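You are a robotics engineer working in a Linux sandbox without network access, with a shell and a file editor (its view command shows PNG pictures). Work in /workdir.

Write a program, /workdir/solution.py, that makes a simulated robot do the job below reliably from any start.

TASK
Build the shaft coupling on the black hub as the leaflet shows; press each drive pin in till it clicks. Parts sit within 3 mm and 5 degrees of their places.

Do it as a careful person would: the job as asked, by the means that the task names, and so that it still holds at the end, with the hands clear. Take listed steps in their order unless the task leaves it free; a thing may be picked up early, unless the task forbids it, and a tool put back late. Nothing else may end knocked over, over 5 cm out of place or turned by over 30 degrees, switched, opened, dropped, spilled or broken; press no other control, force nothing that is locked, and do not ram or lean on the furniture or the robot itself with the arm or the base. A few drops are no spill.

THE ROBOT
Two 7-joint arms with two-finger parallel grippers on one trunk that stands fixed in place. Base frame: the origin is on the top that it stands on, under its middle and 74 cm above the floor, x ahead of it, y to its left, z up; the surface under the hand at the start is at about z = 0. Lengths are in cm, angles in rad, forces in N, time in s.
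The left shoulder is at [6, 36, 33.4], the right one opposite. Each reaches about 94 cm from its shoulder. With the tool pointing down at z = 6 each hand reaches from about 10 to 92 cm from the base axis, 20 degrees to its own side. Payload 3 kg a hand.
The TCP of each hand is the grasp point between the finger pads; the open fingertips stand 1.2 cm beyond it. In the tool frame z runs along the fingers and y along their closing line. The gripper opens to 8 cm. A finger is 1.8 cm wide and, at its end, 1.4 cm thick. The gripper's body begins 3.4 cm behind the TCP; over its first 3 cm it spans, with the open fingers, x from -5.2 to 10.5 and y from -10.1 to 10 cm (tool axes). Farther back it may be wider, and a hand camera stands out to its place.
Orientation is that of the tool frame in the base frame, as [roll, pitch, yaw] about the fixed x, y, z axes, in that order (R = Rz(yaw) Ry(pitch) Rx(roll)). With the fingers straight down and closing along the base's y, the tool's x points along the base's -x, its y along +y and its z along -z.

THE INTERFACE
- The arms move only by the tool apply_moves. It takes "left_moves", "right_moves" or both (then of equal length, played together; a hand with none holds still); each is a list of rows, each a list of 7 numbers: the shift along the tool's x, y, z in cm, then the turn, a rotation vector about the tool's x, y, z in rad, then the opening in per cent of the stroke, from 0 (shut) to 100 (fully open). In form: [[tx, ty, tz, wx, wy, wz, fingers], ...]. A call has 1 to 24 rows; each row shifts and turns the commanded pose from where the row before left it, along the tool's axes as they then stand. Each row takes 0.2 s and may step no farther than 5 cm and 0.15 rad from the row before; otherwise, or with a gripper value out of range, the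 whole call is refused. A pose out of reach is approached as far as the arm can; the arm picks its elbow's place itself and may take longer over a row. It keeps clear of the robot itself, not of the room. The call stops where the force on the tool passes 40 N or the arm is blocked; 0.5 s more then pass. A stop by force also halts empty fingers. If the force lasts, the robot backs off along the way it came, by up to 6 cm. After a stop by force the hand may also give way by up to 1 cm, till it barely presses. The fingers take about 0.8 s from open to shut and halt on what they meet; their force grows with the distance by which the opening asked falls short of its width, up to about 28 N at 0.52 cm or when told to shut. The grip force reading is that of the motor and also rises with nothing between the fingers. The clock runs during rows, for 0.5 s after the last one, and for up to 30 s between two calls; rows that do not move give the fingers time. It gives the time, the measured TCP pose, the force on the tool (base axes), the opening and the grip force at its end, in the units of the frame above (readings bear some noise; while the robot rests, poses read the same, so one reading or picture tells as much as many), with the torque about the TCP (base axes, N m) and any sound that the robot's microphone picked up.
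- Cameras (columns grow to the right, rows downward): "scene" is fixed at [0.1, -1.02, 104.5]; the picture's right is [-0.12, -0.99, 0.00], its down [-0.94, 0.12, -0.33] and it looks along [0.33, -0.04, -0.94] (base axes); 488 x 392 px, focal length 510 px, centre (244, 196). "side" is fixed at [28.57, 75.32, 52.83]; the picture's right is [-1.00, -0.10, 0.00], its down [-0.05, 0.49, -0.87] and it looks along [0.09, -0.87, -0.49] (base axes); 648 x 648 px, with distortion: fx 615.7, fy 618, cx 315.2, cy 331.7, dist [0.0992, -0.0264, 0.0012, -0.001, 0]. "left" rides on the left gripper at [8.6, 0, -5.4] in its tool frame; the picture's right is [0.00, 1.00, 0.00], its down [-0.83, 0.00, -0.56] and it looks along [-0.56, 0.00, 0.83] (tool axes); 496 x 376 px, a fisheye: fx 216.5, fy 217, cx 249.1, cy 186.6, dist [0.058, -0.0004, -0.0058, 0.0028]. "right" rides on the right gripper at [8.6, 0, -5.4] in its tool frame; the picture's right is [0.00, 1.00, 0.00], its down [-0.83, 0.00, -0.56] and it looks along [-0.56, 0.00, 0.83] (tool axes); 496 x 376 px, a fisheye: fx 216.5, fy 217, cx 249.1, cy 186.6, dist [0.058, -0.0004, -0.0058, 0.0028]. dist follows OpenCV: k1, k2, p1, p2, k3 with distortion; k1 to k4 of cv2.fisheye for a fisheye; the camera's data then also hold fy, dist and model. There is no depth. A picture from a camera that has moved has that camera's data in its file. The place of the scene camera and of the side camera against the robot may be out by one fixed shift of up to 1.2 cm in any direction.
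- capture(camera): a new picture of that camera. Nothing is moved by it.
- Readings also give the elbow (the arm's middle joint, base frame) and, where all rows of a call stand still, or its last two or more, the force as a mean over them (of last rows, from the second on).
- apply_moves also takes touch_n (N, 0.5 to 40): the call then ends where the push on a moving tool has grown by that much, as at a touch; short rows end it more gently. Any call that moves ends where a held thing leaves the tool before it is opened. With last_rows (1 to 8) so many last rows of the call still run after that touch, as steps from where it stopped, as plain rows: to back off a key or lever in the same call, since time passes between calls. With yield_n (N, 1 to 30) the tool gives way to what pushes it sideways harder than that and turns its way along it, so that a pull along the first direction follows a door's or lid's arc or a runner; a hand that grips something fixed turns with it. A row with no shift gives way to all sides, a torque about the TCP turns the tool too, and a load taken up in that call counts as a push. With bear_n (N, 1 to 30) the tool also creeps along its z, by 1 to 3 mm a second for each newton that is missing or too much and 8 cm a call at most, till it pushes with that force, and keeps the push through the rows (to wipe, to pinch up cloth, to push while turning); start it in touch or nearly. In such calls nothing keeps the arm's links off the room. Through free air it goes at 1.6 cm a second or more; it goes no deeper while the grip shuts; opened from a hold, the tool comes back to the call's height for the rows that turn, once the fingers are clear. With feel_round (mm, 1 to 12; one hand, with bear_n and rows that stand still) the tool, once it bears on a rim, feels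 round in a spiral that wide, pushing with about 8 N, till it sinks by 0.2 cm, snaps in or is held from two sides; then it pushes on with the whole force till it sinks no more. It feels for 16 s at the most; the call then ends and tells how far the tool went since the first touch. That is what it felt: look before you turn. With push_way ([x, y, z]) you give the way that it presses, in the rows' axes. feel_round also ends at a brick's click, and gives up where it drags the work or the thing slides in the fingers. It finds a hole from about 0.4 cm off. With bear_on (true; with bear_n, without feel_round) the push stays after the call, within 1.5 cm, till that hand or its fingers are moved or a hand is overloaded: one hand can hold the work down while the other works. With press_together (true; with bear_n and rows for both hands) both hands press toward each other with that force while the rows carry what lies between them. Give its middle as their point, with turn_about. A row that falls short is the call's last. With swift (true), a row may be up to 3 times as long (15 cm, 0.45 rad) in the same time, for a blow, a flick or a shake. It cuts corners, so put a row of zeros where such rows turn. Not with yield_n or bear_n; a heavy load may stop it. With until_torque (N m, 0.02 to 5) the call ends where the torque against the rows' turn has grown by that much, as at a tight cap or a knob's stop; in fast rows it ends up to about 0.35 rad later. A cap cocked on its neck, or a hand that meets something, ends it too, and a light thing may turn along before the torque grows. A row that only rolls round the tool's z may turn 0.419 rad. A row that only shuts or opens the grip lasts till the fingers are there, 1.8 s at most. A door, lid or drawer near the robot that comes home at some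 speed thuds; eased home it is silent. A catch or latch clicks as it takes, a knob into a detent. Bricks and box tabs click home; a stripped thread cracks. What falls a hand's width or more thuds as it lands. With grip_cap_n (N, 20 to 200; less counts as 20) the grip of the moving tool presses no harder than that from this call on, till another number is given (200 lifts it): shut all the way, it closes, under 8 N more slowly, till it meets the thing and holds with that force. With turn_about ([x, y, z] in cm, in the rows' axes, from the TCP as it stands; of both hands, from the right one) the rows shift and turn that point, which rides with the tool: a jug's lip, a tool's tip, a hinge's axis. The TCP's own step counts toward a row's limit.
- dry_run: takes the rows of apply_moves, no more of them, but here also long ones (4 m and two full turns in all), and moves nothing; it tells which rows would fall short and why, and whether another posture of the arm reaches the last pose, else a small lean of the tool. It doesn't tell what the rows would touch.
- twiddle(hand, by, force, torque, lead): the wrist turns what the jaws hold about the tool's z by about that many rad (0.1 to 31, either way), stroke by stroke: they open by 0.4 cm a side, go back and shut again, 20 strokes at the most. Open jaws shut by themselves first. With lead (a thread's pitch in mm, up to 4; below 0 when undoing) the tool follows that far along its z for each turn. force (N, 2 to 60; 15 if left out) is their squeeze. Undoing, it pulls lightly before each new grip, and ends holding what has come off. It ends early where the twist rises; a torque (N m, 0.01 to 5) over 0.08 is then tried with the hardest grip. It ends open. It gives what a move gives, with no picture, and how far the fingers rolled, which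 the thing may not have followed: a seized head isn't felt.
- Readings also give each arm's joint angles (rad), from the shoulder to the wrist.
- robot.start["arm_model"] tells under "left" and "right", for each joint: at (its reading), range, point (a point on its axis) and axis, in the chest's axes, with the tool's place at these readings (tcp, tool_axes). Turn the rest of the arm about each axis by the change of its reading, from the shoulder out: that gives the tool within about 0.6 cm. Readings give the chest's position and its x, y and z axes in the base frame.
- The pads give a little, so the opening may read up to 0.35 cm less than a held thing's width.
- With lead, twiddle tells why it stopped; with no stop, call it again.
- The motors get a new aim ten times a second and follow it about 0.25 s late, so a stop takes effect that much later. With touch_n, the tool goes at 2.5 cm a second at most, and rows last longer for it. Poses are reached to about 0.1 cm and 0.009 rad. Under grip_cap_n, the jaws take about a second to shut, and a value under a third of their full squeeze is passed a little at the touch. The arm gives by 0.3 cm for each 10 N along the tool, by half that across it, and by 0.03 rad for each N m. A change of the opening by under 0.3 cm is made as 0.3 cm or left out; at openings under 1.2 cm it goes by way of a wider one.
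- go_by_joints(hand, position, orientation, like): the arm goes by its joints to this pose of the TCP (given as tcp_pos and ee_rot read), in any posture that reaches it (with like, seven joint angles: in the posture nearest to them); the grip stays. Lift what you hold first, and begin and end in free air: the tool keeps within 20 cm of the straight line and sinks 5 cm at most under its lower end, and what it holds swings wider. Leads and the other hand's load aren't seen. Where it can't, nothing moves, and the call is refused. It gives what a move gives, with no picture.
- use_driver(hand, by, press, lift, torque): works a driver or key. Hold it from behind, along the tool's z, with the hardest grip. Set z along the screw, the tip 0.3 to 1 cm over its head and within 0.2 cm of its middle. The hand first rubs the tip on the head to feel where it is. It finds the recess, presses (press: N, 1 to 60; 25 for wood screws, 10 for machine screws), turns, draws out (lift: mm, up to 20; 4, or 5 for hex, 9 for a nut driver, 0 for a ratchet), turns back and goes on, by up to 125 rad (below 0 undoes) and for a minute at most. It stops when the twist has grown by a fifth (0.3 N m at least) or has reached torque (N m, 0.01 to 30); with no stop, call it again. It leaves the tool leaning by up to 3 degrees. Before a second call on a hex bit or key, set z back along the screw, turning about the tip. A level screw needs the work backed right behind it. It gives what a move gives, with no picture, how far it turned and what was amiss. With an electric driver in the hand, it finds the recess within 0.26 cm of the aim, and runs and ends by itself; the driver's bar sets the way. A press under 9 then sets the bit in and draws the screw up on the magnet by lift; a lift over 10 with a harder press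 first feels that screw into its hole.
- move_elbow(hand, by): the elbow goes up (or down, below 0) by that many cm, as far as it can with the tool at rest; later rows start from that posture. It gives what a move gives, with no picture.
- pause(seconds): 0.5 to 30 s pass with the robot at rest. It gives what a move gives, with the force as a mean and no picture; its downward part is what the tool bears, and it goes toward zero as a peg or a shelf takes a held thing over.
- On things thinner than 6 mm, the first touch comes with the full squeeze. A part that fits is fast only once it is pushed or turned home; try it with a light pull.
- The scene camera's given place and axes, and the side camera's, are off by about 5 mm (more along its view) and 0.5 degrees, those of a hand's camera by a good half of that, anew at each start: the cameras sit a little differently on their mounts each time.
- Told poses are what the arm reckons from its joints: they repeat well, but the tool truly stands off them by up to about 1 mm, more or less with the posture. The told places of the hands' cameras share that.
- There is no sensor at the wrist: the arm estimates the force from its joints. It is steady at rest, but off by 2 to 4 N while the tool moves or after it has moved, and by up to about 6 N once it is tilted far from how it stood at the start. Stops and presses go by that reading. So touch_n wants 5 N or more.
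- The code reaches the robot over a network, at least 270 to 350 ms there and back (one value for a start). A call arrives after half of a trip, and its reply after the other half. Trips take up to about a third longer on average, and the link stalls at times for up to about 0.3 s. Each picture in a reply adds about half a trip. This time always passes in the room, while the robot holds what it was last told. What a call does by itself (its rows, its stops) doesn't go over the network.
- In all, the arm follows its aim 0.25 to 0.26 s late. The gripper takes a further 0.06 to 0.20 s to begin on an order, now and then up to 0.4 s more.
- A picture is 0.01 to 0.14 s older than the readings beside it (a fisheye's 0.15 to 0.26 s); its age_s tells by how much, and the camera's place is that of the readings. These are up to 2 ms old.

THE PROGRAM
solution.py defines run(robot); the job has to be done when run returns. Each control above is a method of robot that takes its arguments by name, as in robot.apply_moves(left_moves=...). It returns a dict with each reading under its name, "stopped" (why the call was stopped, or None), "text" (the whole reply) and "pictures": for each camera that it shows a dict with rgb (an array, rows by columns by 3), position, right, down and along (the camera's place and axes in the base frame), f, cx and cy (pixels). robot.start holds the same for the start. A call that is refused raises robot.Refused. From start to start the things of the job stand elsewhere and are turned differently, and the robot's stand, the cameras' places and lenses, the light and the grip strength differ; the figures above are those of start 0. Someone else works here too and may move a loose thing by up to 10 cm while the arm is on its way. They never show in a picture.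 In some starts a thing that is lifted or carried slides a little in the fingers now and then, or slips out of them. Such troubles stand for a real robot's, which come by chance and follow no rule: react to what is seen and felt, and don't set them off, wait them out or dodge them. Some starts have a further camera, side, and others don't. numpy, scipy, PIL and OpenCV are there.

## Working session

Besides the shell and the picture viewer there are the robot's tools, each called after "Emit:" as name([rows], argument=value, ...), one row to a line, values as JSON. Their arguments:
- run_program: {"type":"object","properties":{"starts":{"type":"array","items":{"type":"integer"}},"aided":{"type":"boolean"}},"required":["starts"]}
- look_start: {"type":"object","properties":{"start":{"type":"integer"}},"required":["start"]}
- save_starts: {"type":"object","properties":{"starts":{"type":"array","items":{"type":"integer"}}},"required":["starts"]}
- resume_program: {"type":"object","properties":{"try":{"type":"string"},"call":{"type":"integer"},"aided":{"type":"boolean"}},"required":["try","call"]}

Start 0 reads:
time_s: 0.0
left_tcp_pos: [65.6, 8.86, 27.69]
left_ee_rot: [3.141, 0.0, -3.14]
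left_contact_force: [0.0, 0.0, 0.0]
left_ft_torque: [0.0, 0.0, 0.0]
left_width: 8.0
left_grip_force: 0.0
left_joint angles: [0.44, 0.372, -0.014, 1.707, 0.005, 1.063, 0.424]
left_elbow: [23.4, 27.99, 59.91]
right_tcp_pos: [46.27, -34.15, 26.66]
right_ee_rot: [3.141, 0.0, -3.14]
right_contact_force: [0.0, 0.0, 0.0]
right_ft_torque: [0.0, 0.0, 0.0]
right_width: 8.0
right_grip_force: 0.0
right_joint angles: [0.012, -0.351, 0.033, 2.625, 0.014, 0.866, 0.033]
right_elbow: [2.9, -35.79, 65.89]
chest position: [0.01, 0.0, 33.4]
chest axes: [[1.0, 0.0004, 0.0], [-0.0004, 1.0, 0.0], [0.0, 0.0, 1.0]]
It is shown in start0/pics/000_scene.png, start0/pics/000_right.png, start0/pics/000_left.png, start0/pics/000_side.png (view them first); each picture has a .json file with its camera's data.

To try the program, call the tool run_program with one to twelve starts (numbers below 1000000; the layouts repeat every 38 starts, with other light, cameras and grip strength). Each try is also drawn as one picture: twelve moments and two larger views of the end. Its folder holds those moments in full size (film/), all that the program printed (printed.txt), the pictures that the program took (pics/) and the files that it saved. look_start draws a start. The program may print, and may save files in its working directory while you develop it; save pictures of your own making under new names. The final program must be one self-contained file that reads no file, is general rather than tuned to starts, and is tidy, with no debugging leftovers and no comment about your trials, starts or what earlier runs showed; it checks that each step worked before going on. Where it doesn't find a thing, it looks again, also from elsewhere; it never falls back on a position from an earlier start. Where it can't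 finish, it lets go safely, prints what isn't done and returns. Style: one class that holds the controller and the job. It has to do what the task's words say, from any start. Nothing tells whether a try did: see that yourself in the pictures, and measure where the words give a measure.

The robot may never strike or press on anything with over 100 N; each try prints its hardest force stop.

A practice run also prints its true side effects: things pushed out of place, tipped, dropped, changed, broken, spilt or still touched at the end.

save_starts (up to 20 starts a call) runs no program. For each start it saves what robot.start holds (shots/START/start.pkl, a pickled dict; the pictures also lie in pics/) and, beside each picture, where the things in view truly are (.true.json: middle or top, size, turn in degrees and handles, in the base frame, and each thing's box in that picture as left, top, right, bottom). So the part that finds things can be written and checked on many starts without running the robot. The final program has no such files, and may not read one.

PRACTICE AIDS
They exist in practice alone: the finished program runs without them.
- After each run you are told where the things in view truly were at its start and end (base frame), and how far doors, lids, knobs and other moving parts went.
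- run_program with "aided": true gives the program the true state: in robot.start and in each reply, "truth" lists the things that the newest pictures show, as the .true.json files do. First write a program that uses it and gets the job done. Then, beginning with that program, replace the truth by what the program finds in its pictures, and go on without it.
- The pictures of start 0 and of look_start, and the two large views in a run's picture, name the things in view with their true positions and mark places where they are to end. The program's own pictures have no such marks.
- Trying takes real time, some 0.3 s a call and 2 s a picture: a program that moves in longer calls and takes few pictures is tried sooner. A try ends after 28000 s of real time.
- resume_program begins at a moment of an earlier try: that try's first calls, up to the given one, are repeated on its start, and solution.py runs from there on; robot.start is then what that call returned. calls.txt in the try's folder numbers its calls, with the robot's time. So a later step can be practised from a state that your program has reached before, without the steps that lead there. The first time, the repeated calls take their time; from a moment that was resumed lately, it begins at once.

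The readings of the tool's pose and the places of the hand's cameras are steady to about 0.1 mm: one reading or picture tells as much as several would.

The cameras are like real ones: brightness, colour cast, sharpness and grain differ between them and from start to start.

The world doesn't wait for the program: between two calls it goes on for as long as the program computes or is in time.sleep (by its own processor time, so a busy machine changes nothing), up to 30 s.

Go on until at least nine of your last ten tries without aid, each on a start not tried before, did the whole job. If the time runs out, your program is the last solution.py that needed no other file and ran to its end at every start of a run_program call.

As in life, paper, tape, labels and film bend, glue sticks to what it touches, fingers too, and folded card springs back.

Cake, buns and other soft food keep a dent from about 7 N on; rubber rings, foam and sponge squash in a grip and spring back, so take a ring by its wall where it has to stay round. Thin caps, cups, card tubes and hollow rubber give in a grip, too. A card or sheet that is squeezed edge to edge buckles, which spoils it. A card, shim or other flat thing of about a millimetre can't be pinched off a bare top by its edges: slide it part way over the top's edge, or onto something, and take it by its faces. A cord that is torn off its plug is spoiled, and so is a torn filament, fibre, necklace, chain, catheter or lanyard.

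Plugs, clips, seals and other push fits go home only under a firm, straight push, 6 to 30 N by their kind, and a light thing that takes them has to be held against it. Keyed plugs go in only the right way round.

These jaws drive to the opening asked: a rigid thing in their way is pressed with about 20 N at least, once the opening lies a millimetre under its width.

```bash
cd /workdir; ls -laR . | head -50; cat start0/pics/*.json
```

```text
.:
total 16
drwxr-xr-x  4 agent agent 4096 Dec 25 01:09 .
drwxr-xr-x 22 root  root  4096 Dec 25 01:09 ..
drwxr-xr-x  2 agent agent 4096 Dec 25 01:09 pics
drwxr-xr-x  3 agent agent 4096 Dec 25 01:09 start0

./pics:
total 8
drwxr-xr-x 2 agent agent 4096 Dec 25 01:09 .
drwxr-xr-x 4 agent agent 4096 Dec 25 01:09 ..

./start0:
total 12
drwxr-xr-x 3 agent agent 4096 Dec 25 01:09 .
drwxr-xr-x 4 agent agent 4096 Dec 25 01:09 ..
drwxr-xr-x 2 agent agent 4096 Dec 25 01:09 pics

./start0/pics:
total 1348
drwxr-xr-x 2 agent agent   4096 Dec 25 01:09 .
drwxr-xr-x 3 agent agent   4096 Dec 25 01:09 ..
-rw-r--r-- 1 agent agent    268 Jan  1  1970 000_left.json
-rw-r--r-- 1 agent agent 258870 Jan  1  1970 000_left.png
-rw-r--r-- 1 agent agent    270 Jan  1  1970 000_right.json
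-rw-r--r-- 1 agent agent 276641 Jan  1  1970 000_right.png
-rw-r--r-- 1 agent agent    194 Jan  1  1970 000_scene.json
-rw-r--r-- 1 agent agent 297614 Jan  1  1970 000_scene.png
-rw-r--r-- 1 agent agent    273 Jan  1  1970 000_side.json
-rw-r--r-- 1 agent agent 515650 Jan  1  1970 000_side.png
{"position": [57.0, 8.92, 33.05], "right": [-0.0008, 1.0, -0.0015], "down": [0.8268, 0.0015, 0.5626], "along": [0.5626, -0.0008, -0.8268], "f": 216.5, "cx": 249.1, "cy": 186.6, "fy": 217.0, "dist": [0.058, -0.0004, -0.0058, 0.0028], "model": "fisheye", "age_s": 0.214}{"position": [37.6, -34.07, 32.06], "right": [-0.0019, 1.0, -0.0021], "down": [0.8263, 0.0028, 0.5632], "along": [0.5632, -0.0007, -0.8263], "f": 216.5, "cx": 249.1, "cy": 186.6, "fy": 217.0, "dist": [0.058, -0.0004, -0.0058, 0.0028], "model": "fisheye", "age_s": 0.222}{"position": [0.1, -1.02, 104.5], "right": [-0.1233, -0.9924, 0.0], "down": [-0.9362, 0.1163, -0.3317], "along": [0.3292, -0.0409, -0.9434], "f": 510.0, "cx": 244.0, "cy": 196.0, "age_s": 0.031}{"position": [28.57, 75.32, 52.83], "right": [-0.9953, -0.0974, 0.0], "down": [-0.0475, 0.4859, -0.8727], "along": [0.085, -0.8686, -0.4883], "f": 615.7, "cx": 315.2, "cy": 331.7, "fy": 618.0, "dist": [0.0992, -0.0264, 0.0012, -0.001, 0], "model": "radial", "age_s": 0.042}
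```

View /workdir/start0/pics/000_scene.png

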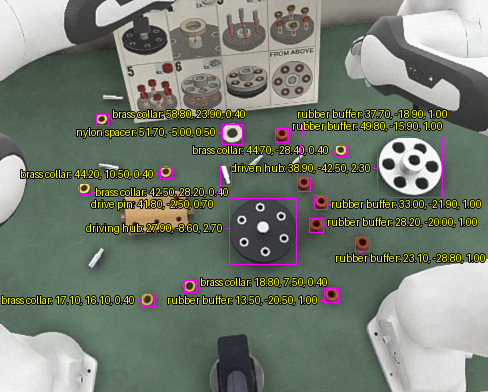

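View /workdir/start0/pics/000_right.png

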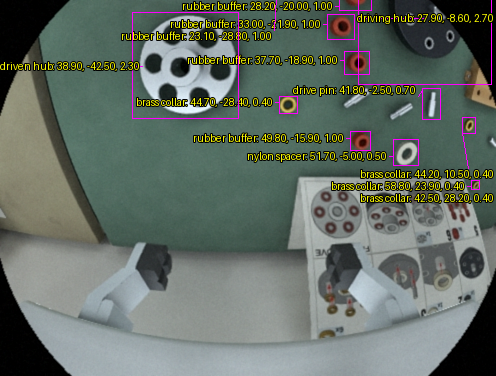

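View /workdir/start0/pics/000_left.png

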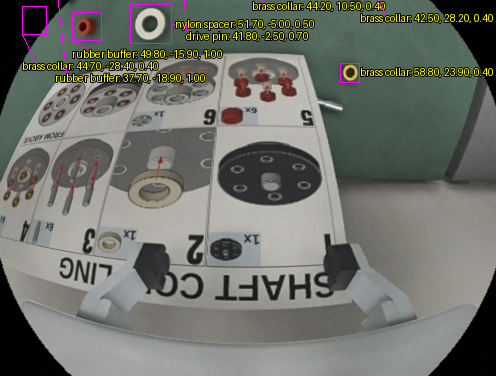

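View /workdir/start0/pics/000_side.png

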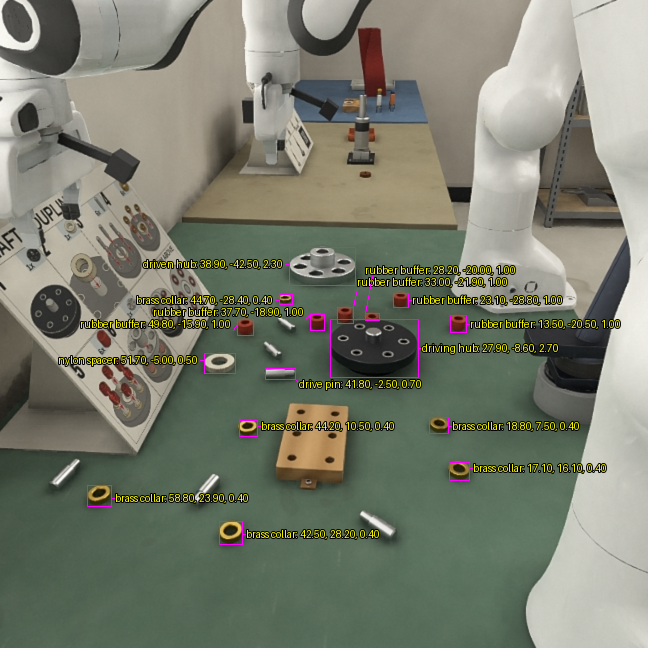

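Emit:
save_starts(starts=[0,1,2,3,4,5,6,7,8,9,10,11,12,13,14,15,16,17,18,19])

```text
shots/0: start.pkl, pics/000_scene.true.json, pics/000_right.true.json, pics/000_left.true.json, pics/000_side.true.json
shots/1: start.pkl, pics/000_scene.true.json, pics/000_right.true.json, pics/000_left.true.json, pics/000_side.true.json
shots/2: start.pkl, pics/000_scene.true.json, pics/000_right.true.json, pics/000_left.true.json, pics/000_side.true.json
shots/3: start.pkl, pics/000_scene.true.json, pics/000_right.true.json, pics/000_left.true.json, pics/000_side.true.json
shots/4: start.pkl, pics/000_scene.true.json, pics/000_right.true.json, pics/000_left.true.json, pics/000_side.true.json
shots/5: start.pkl, pics/000_scene.true.json, pics/000_right.true.json, pics/000_left.true.json, pics/000_side.true.json
shots/6: start.pkl, pics/000_scene.true.json, pics/000_right.true.json, pics/000_left.true.json, pics/000_side.true.json
shots/7: start.pkl, pics/000_scene.true.json, pics/000_right.true.json, pics/000_left.true.json, pics/000_side.true.json
shots/8: start.pkl, pics/000_scene.true.json, pics/000_right.true.json, pics/000_left.true.json, pics/000_side.true.json
shots/9: start.pkl, pics/000_scene.true.json, pics/000_right.true.json, pics/000_left.true.json, pics/000_side.true.json
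shots/10: start.pkl, pics/000_scene.true.json, pics/000_right.true.json, pics/000_left.true.json, pics/000_side.true.json
shots/11: start.pkl, pics/000_scene.true.json, pics/000_right.true.json, pics/000_left.true.json, pics/000_side.true.json
shots/12: start.pkl, pics/000_scene.true.json, pics/000_right.true.json, pics/000_left.true.json, pics/000_side.true.json
shots/13: start.pkl, pics/000_scene.true.json, pics/000_right.true.json, pics/000_left.true.json, pics/000_side.true.json
shots/14: start.pkl, pics/000_scene.true.json, pics/000_right.true.json, pics/000_left.true.json, pics/000_side.true.json
shots/15: start.pkl, pics/000_scene.true.json, pics/000_right.true.json, pics/000_left.true.json, pics/000_side.true.json
shots/16: start.pkl, pics/000_scene.true.json, pics/000_right.true.json, pics/000_left.true.json, pics/000_side.true.json
shots/17: start.pkl, pics/000_scene.true.json, pics/000_right.true.json, pics/000_left.true.json, pics/000_side.true.json
shots/18: start.pkl, pics/000_scene.true.json, pics/000_right.true.json, pics/000_left.true.json, pics/000_side.true.json
shots/19: start.pkl, pics/000_scene.true.json, pics/000_right.true.json, pics/000_left.true.json, pics/000_side.true.json
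```

```bash
cd /workdir; ls -R shots | head -40; nproc; free -g; python3 -V; python3 -c "import cv2, scipy, numpy; print(cv2.__version__, scipy.__version__, numpy.__version__)"; pip list 2>/dev/null | head -50
```

```text
shots:
0
1
10
11
12
13
14
15
16
17
18
19
2
3
4
5
6
7
8
9

shots/0:
pics
start.pkl

shots/0/pics:
000_left.json
000_left.png
000_left.true.json
000_right.json
000_right.png
000_right.true.json
000_scene.json
000_scene.png
000_scene.true.json
000_side.json
000_side.png
000_side.true.json

2
               total        used        free      shared  buff/cache   available
Mem:               3           0           3           0           0           3
Swap:              0           0           0
Python 3.13.15
4.12.0 1.16.1 2.3.5
```

```bash
cd /workdir; cat shots/0/pics/000_scene.true.json; echo; cat shots/0/pics/000_side.true.json | head -c 3000; echo; python3 -c "
import pickle
s=pickle.load(open('shots/0/start.pkl','rb'))
for k,v in s.items():
    if k=='pictures':
        for c,p in v.items(): print(c,{a:(b if a!='rgb' else b.shape) for a,b in p.items()})
    else: print(k,v)
"; which gcc g++ cc; python3 -c "import matplotlib" ; python3 -c "import mujoco"; python3 -c "import torch"; python3 -c "import sklearn"
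```

```text
{"time_s": 0.0, "things": [{"name": "driving hub", "centre": [27.9, -8.6, 2.7], "size": [13.6, 13.6, 5.4], "yaw": 179.0, "tilt": 0, "foot_top_z": [0.0, 5.4], "box": [229, 198, 296, 264]}, {"name": "brass collar", "centre": [58.8, 23.9, 0.4], "size": [2.4, 2.4, 0.8], "yaw": -175.0, "tilt": 0, "foot_top_z": [0.0, 0.8], "box": [96, 114, 108, 125]}, {"name": "rubber buffer", "centre": [33.0, -21.9, 1.0], "size": [2.6, 2.6, 2.0], "yaw": 19.0, "tilt": 0, "foot_top_z": [0.0, 2.0], "box": [314, 195, 327, 209]}, {"name": "brass collar", "centre": [18.8, 7.5, 0.4], "size": [2.4, 2.4, 0.8], "yaw": -16.0, "tilt": 0, "foot_top_z": [0.0, 0.8], "box": [184, 280, 196, 292]}, {"name": "rubber buffer", "centre": [49.8, -15.9, 1.0], "size": [2.6, 2.6, 2.0], "yaw": -127.0, "tilt": 0, "foot_top_z": [0.0, 2.0], "box": [275, 128, 288, 142]}, {"name": "brass collar", "centre": [44.7, -28.4, 0.4], "size": [2.4, 2.4, 0.8], "yaw": 44.0, "tilt": 0, "foot_top_z": [0.0, 0.8], "box": [335, 145, 346, 156]}, {"name": "rubber buffer", "centre": [28.2, -20.0, 1.0], "size": [2.6, 2.6, 2.0], "yaw": -169.0, "tilt": 0, "foot_top_z": [0.0, 2.0], "box": [309, 218, 323, 232]}, {"name": "brass collar", "centre": [44.2, 10.5, 0.4], "size": [2.4, 2.4, 0.8], "yaw": -134.0, "tilt": 0, "foot_top_z": [0.0, 0.8], "box": [160, 167, 172, 178]}, {"name": "rubber buffer", "centre": [13.5, -20.5, 1.0], "size": [2.6, 2.6, 2.0], "yaw": -105.0, "tilt": 0, "foot_top_z": [0.0, 2.0], "box": [324, 288, 338, 302]}, {"name": "brass collar", "centre": [42.5, 28.2, 0.4], "size": [2.4, 2.4, 0.8], "yaw": 177.0, "tilt": 0, "foot_top_z": [0.0, 0.8], "box": [79, 183, 91, 194]}, {"name": "rubber buffer", "centre": [23.1, -28.8, 1.0], "size": [2.6, 2.6, 2.0], "yaw": 177.0, "tilt": 0, "foot_top_z": [0.0, 2.0], "box": [355, 237, 369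, 251]}, {"name": "brass collar", "centre": [17.1, 16.1, 0.4], "size": [2.4, 2.4, 0.8], "yaw": 65.0, "tilt": 0, "foot_top_z": [0.0, 0.8], "box": [141, 293, 154, 306]}, {"name": "rubber buffer", "centre": [37.7, -18.9, 1.0], "size": [2.6, 2.6, 2.0], "yaw": 92.0, "tilt": 0, "foot_top_z": [0.0, 2.0], "box": [297, 177, 310, 191]}, {"name": "nylon spacer", "centre": [51.7, -5.0, 0.5], "size": [4.6, 4.6, 0.9], "yaw": 2.0, "tilt": 0, "foot_top_z": [0.0, 0.9], "box": [222, 124, 242, 144]}, {"name": "driven hub", "centre": [38.9, -42.5, 2.3], "size": [13.6, 13.6, 4.6], "yaw": -101.0, "tilt": 0, "foot_top_z": [0.0, 4.6], "box": [377, 137, 442, 197]}, {"name": "drive pin", "centre": [41.8, -2.5, 0.7], "size": [1.4, 1.4, 4.5], "yaw": -170.0, "tilt": 90, "foot_top_z": [0.0, 1.4], "box": [220, 165, 231, 185]}]}
{"time_s": 0.0, "things": [{"name": "driving hub", "centre": [27.9, -8.6, 2.7], "size": [13.6, 13.6, 5.4], "yaw": 179.0, "tilt": 0, "foot_top_z": [0.0, 5.4], "box": [330, 319, 418, 377]}, {"name": "brass collar", "centre": [58.8, 23.9, 0.4], "size": [2.4, 2.4, 0.8], "yaw": -175.0, "tilt": 0, "foot_top_z": [0.0, 0.8], "box": [87, 485, 111, 506]}, {"name": "rubber buffer", "centre": [33.0, -21.9, 1.0], "size": [2.6, 2.6, 2.0], "yaw": 19.0, "tilt": 0, "foot_top_z": [0.0, 2.0], "box": [337, 307, 353, 323]}, {"name": "brass collar", "centre": [18.8, 7.5, 0.4], "size": [2.4, 2.4, 0.8], "yaw": -16.0, "tilt": 0, "foot_top_z": [0.0, 0.8], "box": [429, 417, 448, 433]}, {"name": "rubber buffer", "centre": [49.8, -15.9, 1.0], "size": [2.6, 2.6, 2.0], "yaw": -127.0, "tilt": 0, "foot_top_z": [0.0, 2.0], "box": [237, 319, 253, 335]}, {"name": "brass collar", "centre": [44.7, -28.4, 0.4], "size": [2.4, 2.4, 0.8], "yaw": 44.0, "tilt": 0, "foot_top_z": [0.0, 0.8], "box": [279, 294, 292, 304]}, {"name":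 "rubber buffer", "centre": [28.2, -20.0, 1.0], "size": [2.6, 2.6, 2.0], "yaw": -169.0, "tilt": 0, "foot_top_z": [0.0, 2.0], "box": [365, 313, 379, 320]}, {"name": "brass collar", "centre": [44.2, 10.5, 0.4], "size": [2.4, 2.4, 0.8], "yaw": -134.0, "tilt": 0, "foot_top_z": [0.0, 0.8], "box": [239, 420, 257, 436]}, {"name": "rubber buffer", "centre": [13.5, -20.5, 1.0], "size": [2.6, 2.6, 2.0], "yaw": -105.0, "tilt": 0, "foot_top_z": [0.0, 2.0], "box": [450, 315, 466, 332]}, {"name": "brass collar", "centre": [42.5, 28.2, 0.4], "size": [2.4, 2.4, 0.8], "yaw": 177.0, "tilt": 0, "foot_top_z": [0.0, 0.8], "box": [219, 521, 242, 544]}, {"name": "rubber buffer", "centre": [23.1, -28.8, 1.0], "size": [2.6, 2.6, 2.0], "yaw": 177.0, "tilt": 0, "foot_top_z": [0.0, 2.0], "box": [393, 293, 408, 307]}, {"name": "brass collar", "centre": [17.1, 16.1, 0.4], "size": [2.4, 2.4, 0.8], "yaw": 65.0, "tilt": 0, "foot_top_z": [0.0, 0.8], "box": [449, 462, 469, 480]}, {"name": "rubber buffer", "centre": [37.7, -18.9, 1.0], "size": [2.6, 2.6, 2.0], "yaw": 92.0, "tilt": 0, "foot_top_z": [0.0, 2.0], "box": [310, 314, 324, 330]}, {"name": "nylon spacer", "centre": [51.7, -5.0, 0.5], "size": [4.6, 4.6, 0.9], "yaw": 2.0, "tilt": 0, "foot_top_z": [0.0, 0.9], "box": [204, 353, 235, 373]}, {"name": "driven hub", "centre": [38.9, -42.5, 2.3], "size": [13.6, 13.6, 4.6], "yaw": -101.0, "tilt": 0, "foot_top_z": [0.0, 4.6], "box": [289, 247, 355, 285]}, {"name": "drive pin", "centre": [41.8, -2.5, 0.7], "size": [1.4, 1.4, 4.5], "yaw": -170.0, "tilt": 90, "foot_top_z": [0.0, 1.4], "box": [265, 368, 295, 379]}]}
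stopped None
text time_s: 0.0
left_tcp_pos: [65.6, 8.86, 27.69]
left_ee_rot: [3.141, 0.0, -3.14]
left_contact_force: [0.0, 0.0, 0.0]
left_ft_torque: [0.0, 0.0, 0.0]
left_width: 8.0
left_grip_force: 0.0
left_joint angles: [0.44, 0.372, -0.014, 1.707, 0.005, 1.063, 0.424]
left_elbow: [23.4, 27.99, 59.91]
right_tcp_pos: [46.27, -34.15, 26.66]
right_ee_rot: [3.141, 0.0, -3.14]
right_contact_force: [0.0, 0.0, 0.0]
right_ft_torque: [0.0, 0.0, 0.0]
right_width: 8.0
right_grip_force: 0.0
right_joint angles: [0.012, -0.351, 0.033, 2.625, 0.014, 0.866, 0.033]
right_elbow: [2.9, -35.79, 65.89]
chest position: [0.01, 0.0, 33.4]
chest axes: [[1.0, 0.0004, 0.0], [-0.0004, 1.0, 0.0], [0.0, 0.0, 1.0]]
time_s 0.0
left_tcp_pos [65.6, 8.86, 27.69]
left_ee_rot [3.141, 0.0, -3.14]
left_contact_force [0.0, 0.0, 0.0]
left_ft_torque [0.0, 0.0, 0.0]
left_width 8.0
left_grip_force 0.0
left_joint angles [0.44, 0.372, -0.014, 1.707, 0.005, 1.063, 0.424]
left_elbow [23.4, 27.99, 59.91]
right_tcp_pos [46.27, -34.15, 26.66]
right_ee_rot [3.141, 0.0, -3.14]
right_contact_force [0.0, 0.0, 0.0]
right_ft_torque [0.0, 0.0, 0.0]
right_width 8.0
right_grip_force 0.0
right_joint angles [0.012, -0.351, 0.033, 2.625, 0.014, 0.866, 0.033]
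right_elbow [2.9, -35.79, 65.89]
chest position [0.01, 0.0, 33.4]
chest axes [[1.0, 0.0004, 0.0], [-0.0004, 1.0, 0.0], [0.0, 0.0, 1.0]]
scene {'position': array([ 1.000e-01, -1.020e+00,  1.045e+02]), 'right': array([-0.1233, -0.9924,  0.    ]), 'down': array([-0.9362,  0.1163, -0.3317]), 'along': array([ 0.3292, -0.0409, -0.9434]), 'f': 510.0, 'cx': 244.0, 'cy': 196.0, 'age_s': 0.031, 'rgb': (392, 488, 3)}
right {'position': array([ 37.6 , -34.07,  32.06]), 'right': array([-0.0019,  1.    , -0.0021]), 'down': array([0.8263, 0.0028, 0.5632]), 'along': array([ 5.632e-01, -7.000e-04, -8.263e-01]), 'f': 216.5, 'cx': 249.1, 'cy': 186.6, 'fy': 217.0, 'dist': array([ 0.058 , -0.0004, -0.0058,  0.0028]), 'model': 'fisheye', 'age_s': 0.222, 'rgb': (376, 496, 3)}
left {'position': array([57.  ,  8.92, 33.05]), 'right': array([-8.0e-04,  1.0e+00, -1.5e-03]), 'down': array([0.8268, 0.0015, 0.5626]), 'along': array([ 5.626e-01, -8.000e-04, -8.268e-01]), 'f': 216.5, 'cx': 249.1, 'cy': 186.6, 'fy': 217.0, 'dist': array([ 0.058 , -0.0004, -0.0058,  0.0028]), 'model': 'fisheye', 'age_s': 0.214, 'rgb': (376, 496, 3)}
side {'position': array([28.57, 75.32, 52.83]), 'right': array([-0.9953, -0.0974,  0.    ]), 'down': array([-0.0475,  0.4859, -0.8727]), 'along': array([ 0.085 , -0.8686, -0.4883]), 'f': 615.7, 'cx': 315.2, 'cy': 331.7, 'fy': 618.0, 'dist': array([ 0.0992, -0.0264,  0.0012, -0.001 ,  0.    ]), 'model': 'radial', 'age_s': 0.042, 'rgb': (648, 648, 3)}
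arm_model {'left': {'at': [0.43982, 0.37141, -0.01379, 1.70693, 0.00559, 1.0636, 0.42481], 'range': [[-2.86234, 2.86234], [-1.72788, 1.72788], [-2.86234, 2.86234], [0.10472, 3.03687], [-2.86234, 2.86234], [-0.57596, 3.12414], [-3.64774, 2.07694]], 'point': [[6.0, 36.0, 0.0], [6.0, 36.0, 0.0], [16.38, 31.12, 29.45], [23.38, 27.95, 26.45], [57.6, 12.44, 15.0], [57.6, 12.44, 15.0], [65.62, 8.82, 4.3]], 'axis': [[0.0, 0.0, -1.0], [0.4258, 0.9048, 0.0], [-0.3284, 0.1545, -0.9318], [0.4142, 0.9102, 0.005], [-0.7965, 0.3597, 0.486], [0.4117, 0.9113, 0.0001], [0.0003, -0.0003, 1.0]], 'slides': [False, False, False, False, False, False, False], 'tcp': [65.61, 8.82, -5.7], 'tool_axes': [[-1.0, -0.0005, 0.0003], [-0.0005, 1.0, 0.0003], [-0.0003, 0.0003, -1.0]]}, 'right': {'at': [0.01274, -0.35064, 0.03281, 2.62498, 0.01449, 0.86621, 0.03246], 'range': [[-2.86234, 2.86234], [-1.72788, 1.72788], [-2.86234, 2.86234], [0.10472, 3.03687], [-2.86234, 2.86234], [-0.57596, 3.12414], [-3.64774, 2.07694]], 'point': [[6.0, -36.0, 0.0], [6.0, -36.0, 0.0], [-4.85, -36.14, 29.68], [2.89, -35.77, 32.51], [37.48, -34.47, 13.95], [37.48, -34.47, 13.95], [46.28, -34.18, 3.26]], 'axis': [[0.0, 0.0, 1.0], [-0.0127, 0.9999, 0.0], [-0.3434, -0.0044, 0.9392], [-0.0434, 0.999, -0.0112], [0.762, 0.0259, -0.6471], [-0.0341, 0.9994, -0.0002], [0.0008, -0.0002, -1.0]], 'slides': [False, False, False, False, False, False, False], 'tcp': [46.29, -34.18, -6.74], 'tool_axes': [[-1.0, -0.0016, -0.0008], [-0.0016, 1.0, -0.0002], [0.0008, -0.0002, -1.0]]}}which: no gcc in (/usr/local/sbin:/usr/local/bin:/usr/sbin:/usr/bin:/sbin:/bin)
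which: no g++ in (/usr/local/sbin:/usr/local/bin:/usr/sbin:/usr/bin:/sbin:/bin)
which: no cc in (/usr/local/sbin:/usr/local/bin:/usr/sbin:/usr/bin:/sbin:/bin)
Traceback (most recent call last):
  File "<string>", line 1, in <module>
    import matplotlib
ModuleNotFoundError: No module named 'matplotlib'
Traceback (most recent call last):
  File "<string>", line 1, in <module>
    import torch
ModuleNotFoundError: No module named 'torch'
Traceback (most recent call last):
  File "<string>", line 1, in <module>
    import sklearn
ModuleNotFoundError: No module named 'sklearn'
```

```bash
cd /workdir; mkdir -p v; python3 -c "
import cv2, numpy as np
ims=[cv2.imread(f'shots/{i}/pics/000_scene.png') for i in range(20)]
print([im.shape for im in ims])
for k in range(2):
  rows=[np.hstack([cv2.resize(im,(488,392)) for im in ims[k*9+r*3:k*9+r*3+3]]) for r in range(3)]
  cv2.imwrite(f'v/scenes{k}.png',np.vstack(rows))
"
```

```text
[(392, 488, 3), (392, 488, 3), (392, 488, 3), (392, 488, 3), (392, 488, 3), (392, 488, 3), (392, 488, 3), (392, 488, 3), (392, 488, 3), (392, 488, 3), (392, 488, 3), (392, 488, 3), (392, 488, 3), (392, 488, 3), (392, 488, 3), (392, 488, 3), (392, 488, 3), (392, 488, 3), (392, 488, 3), (392, 488, 3)]
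```

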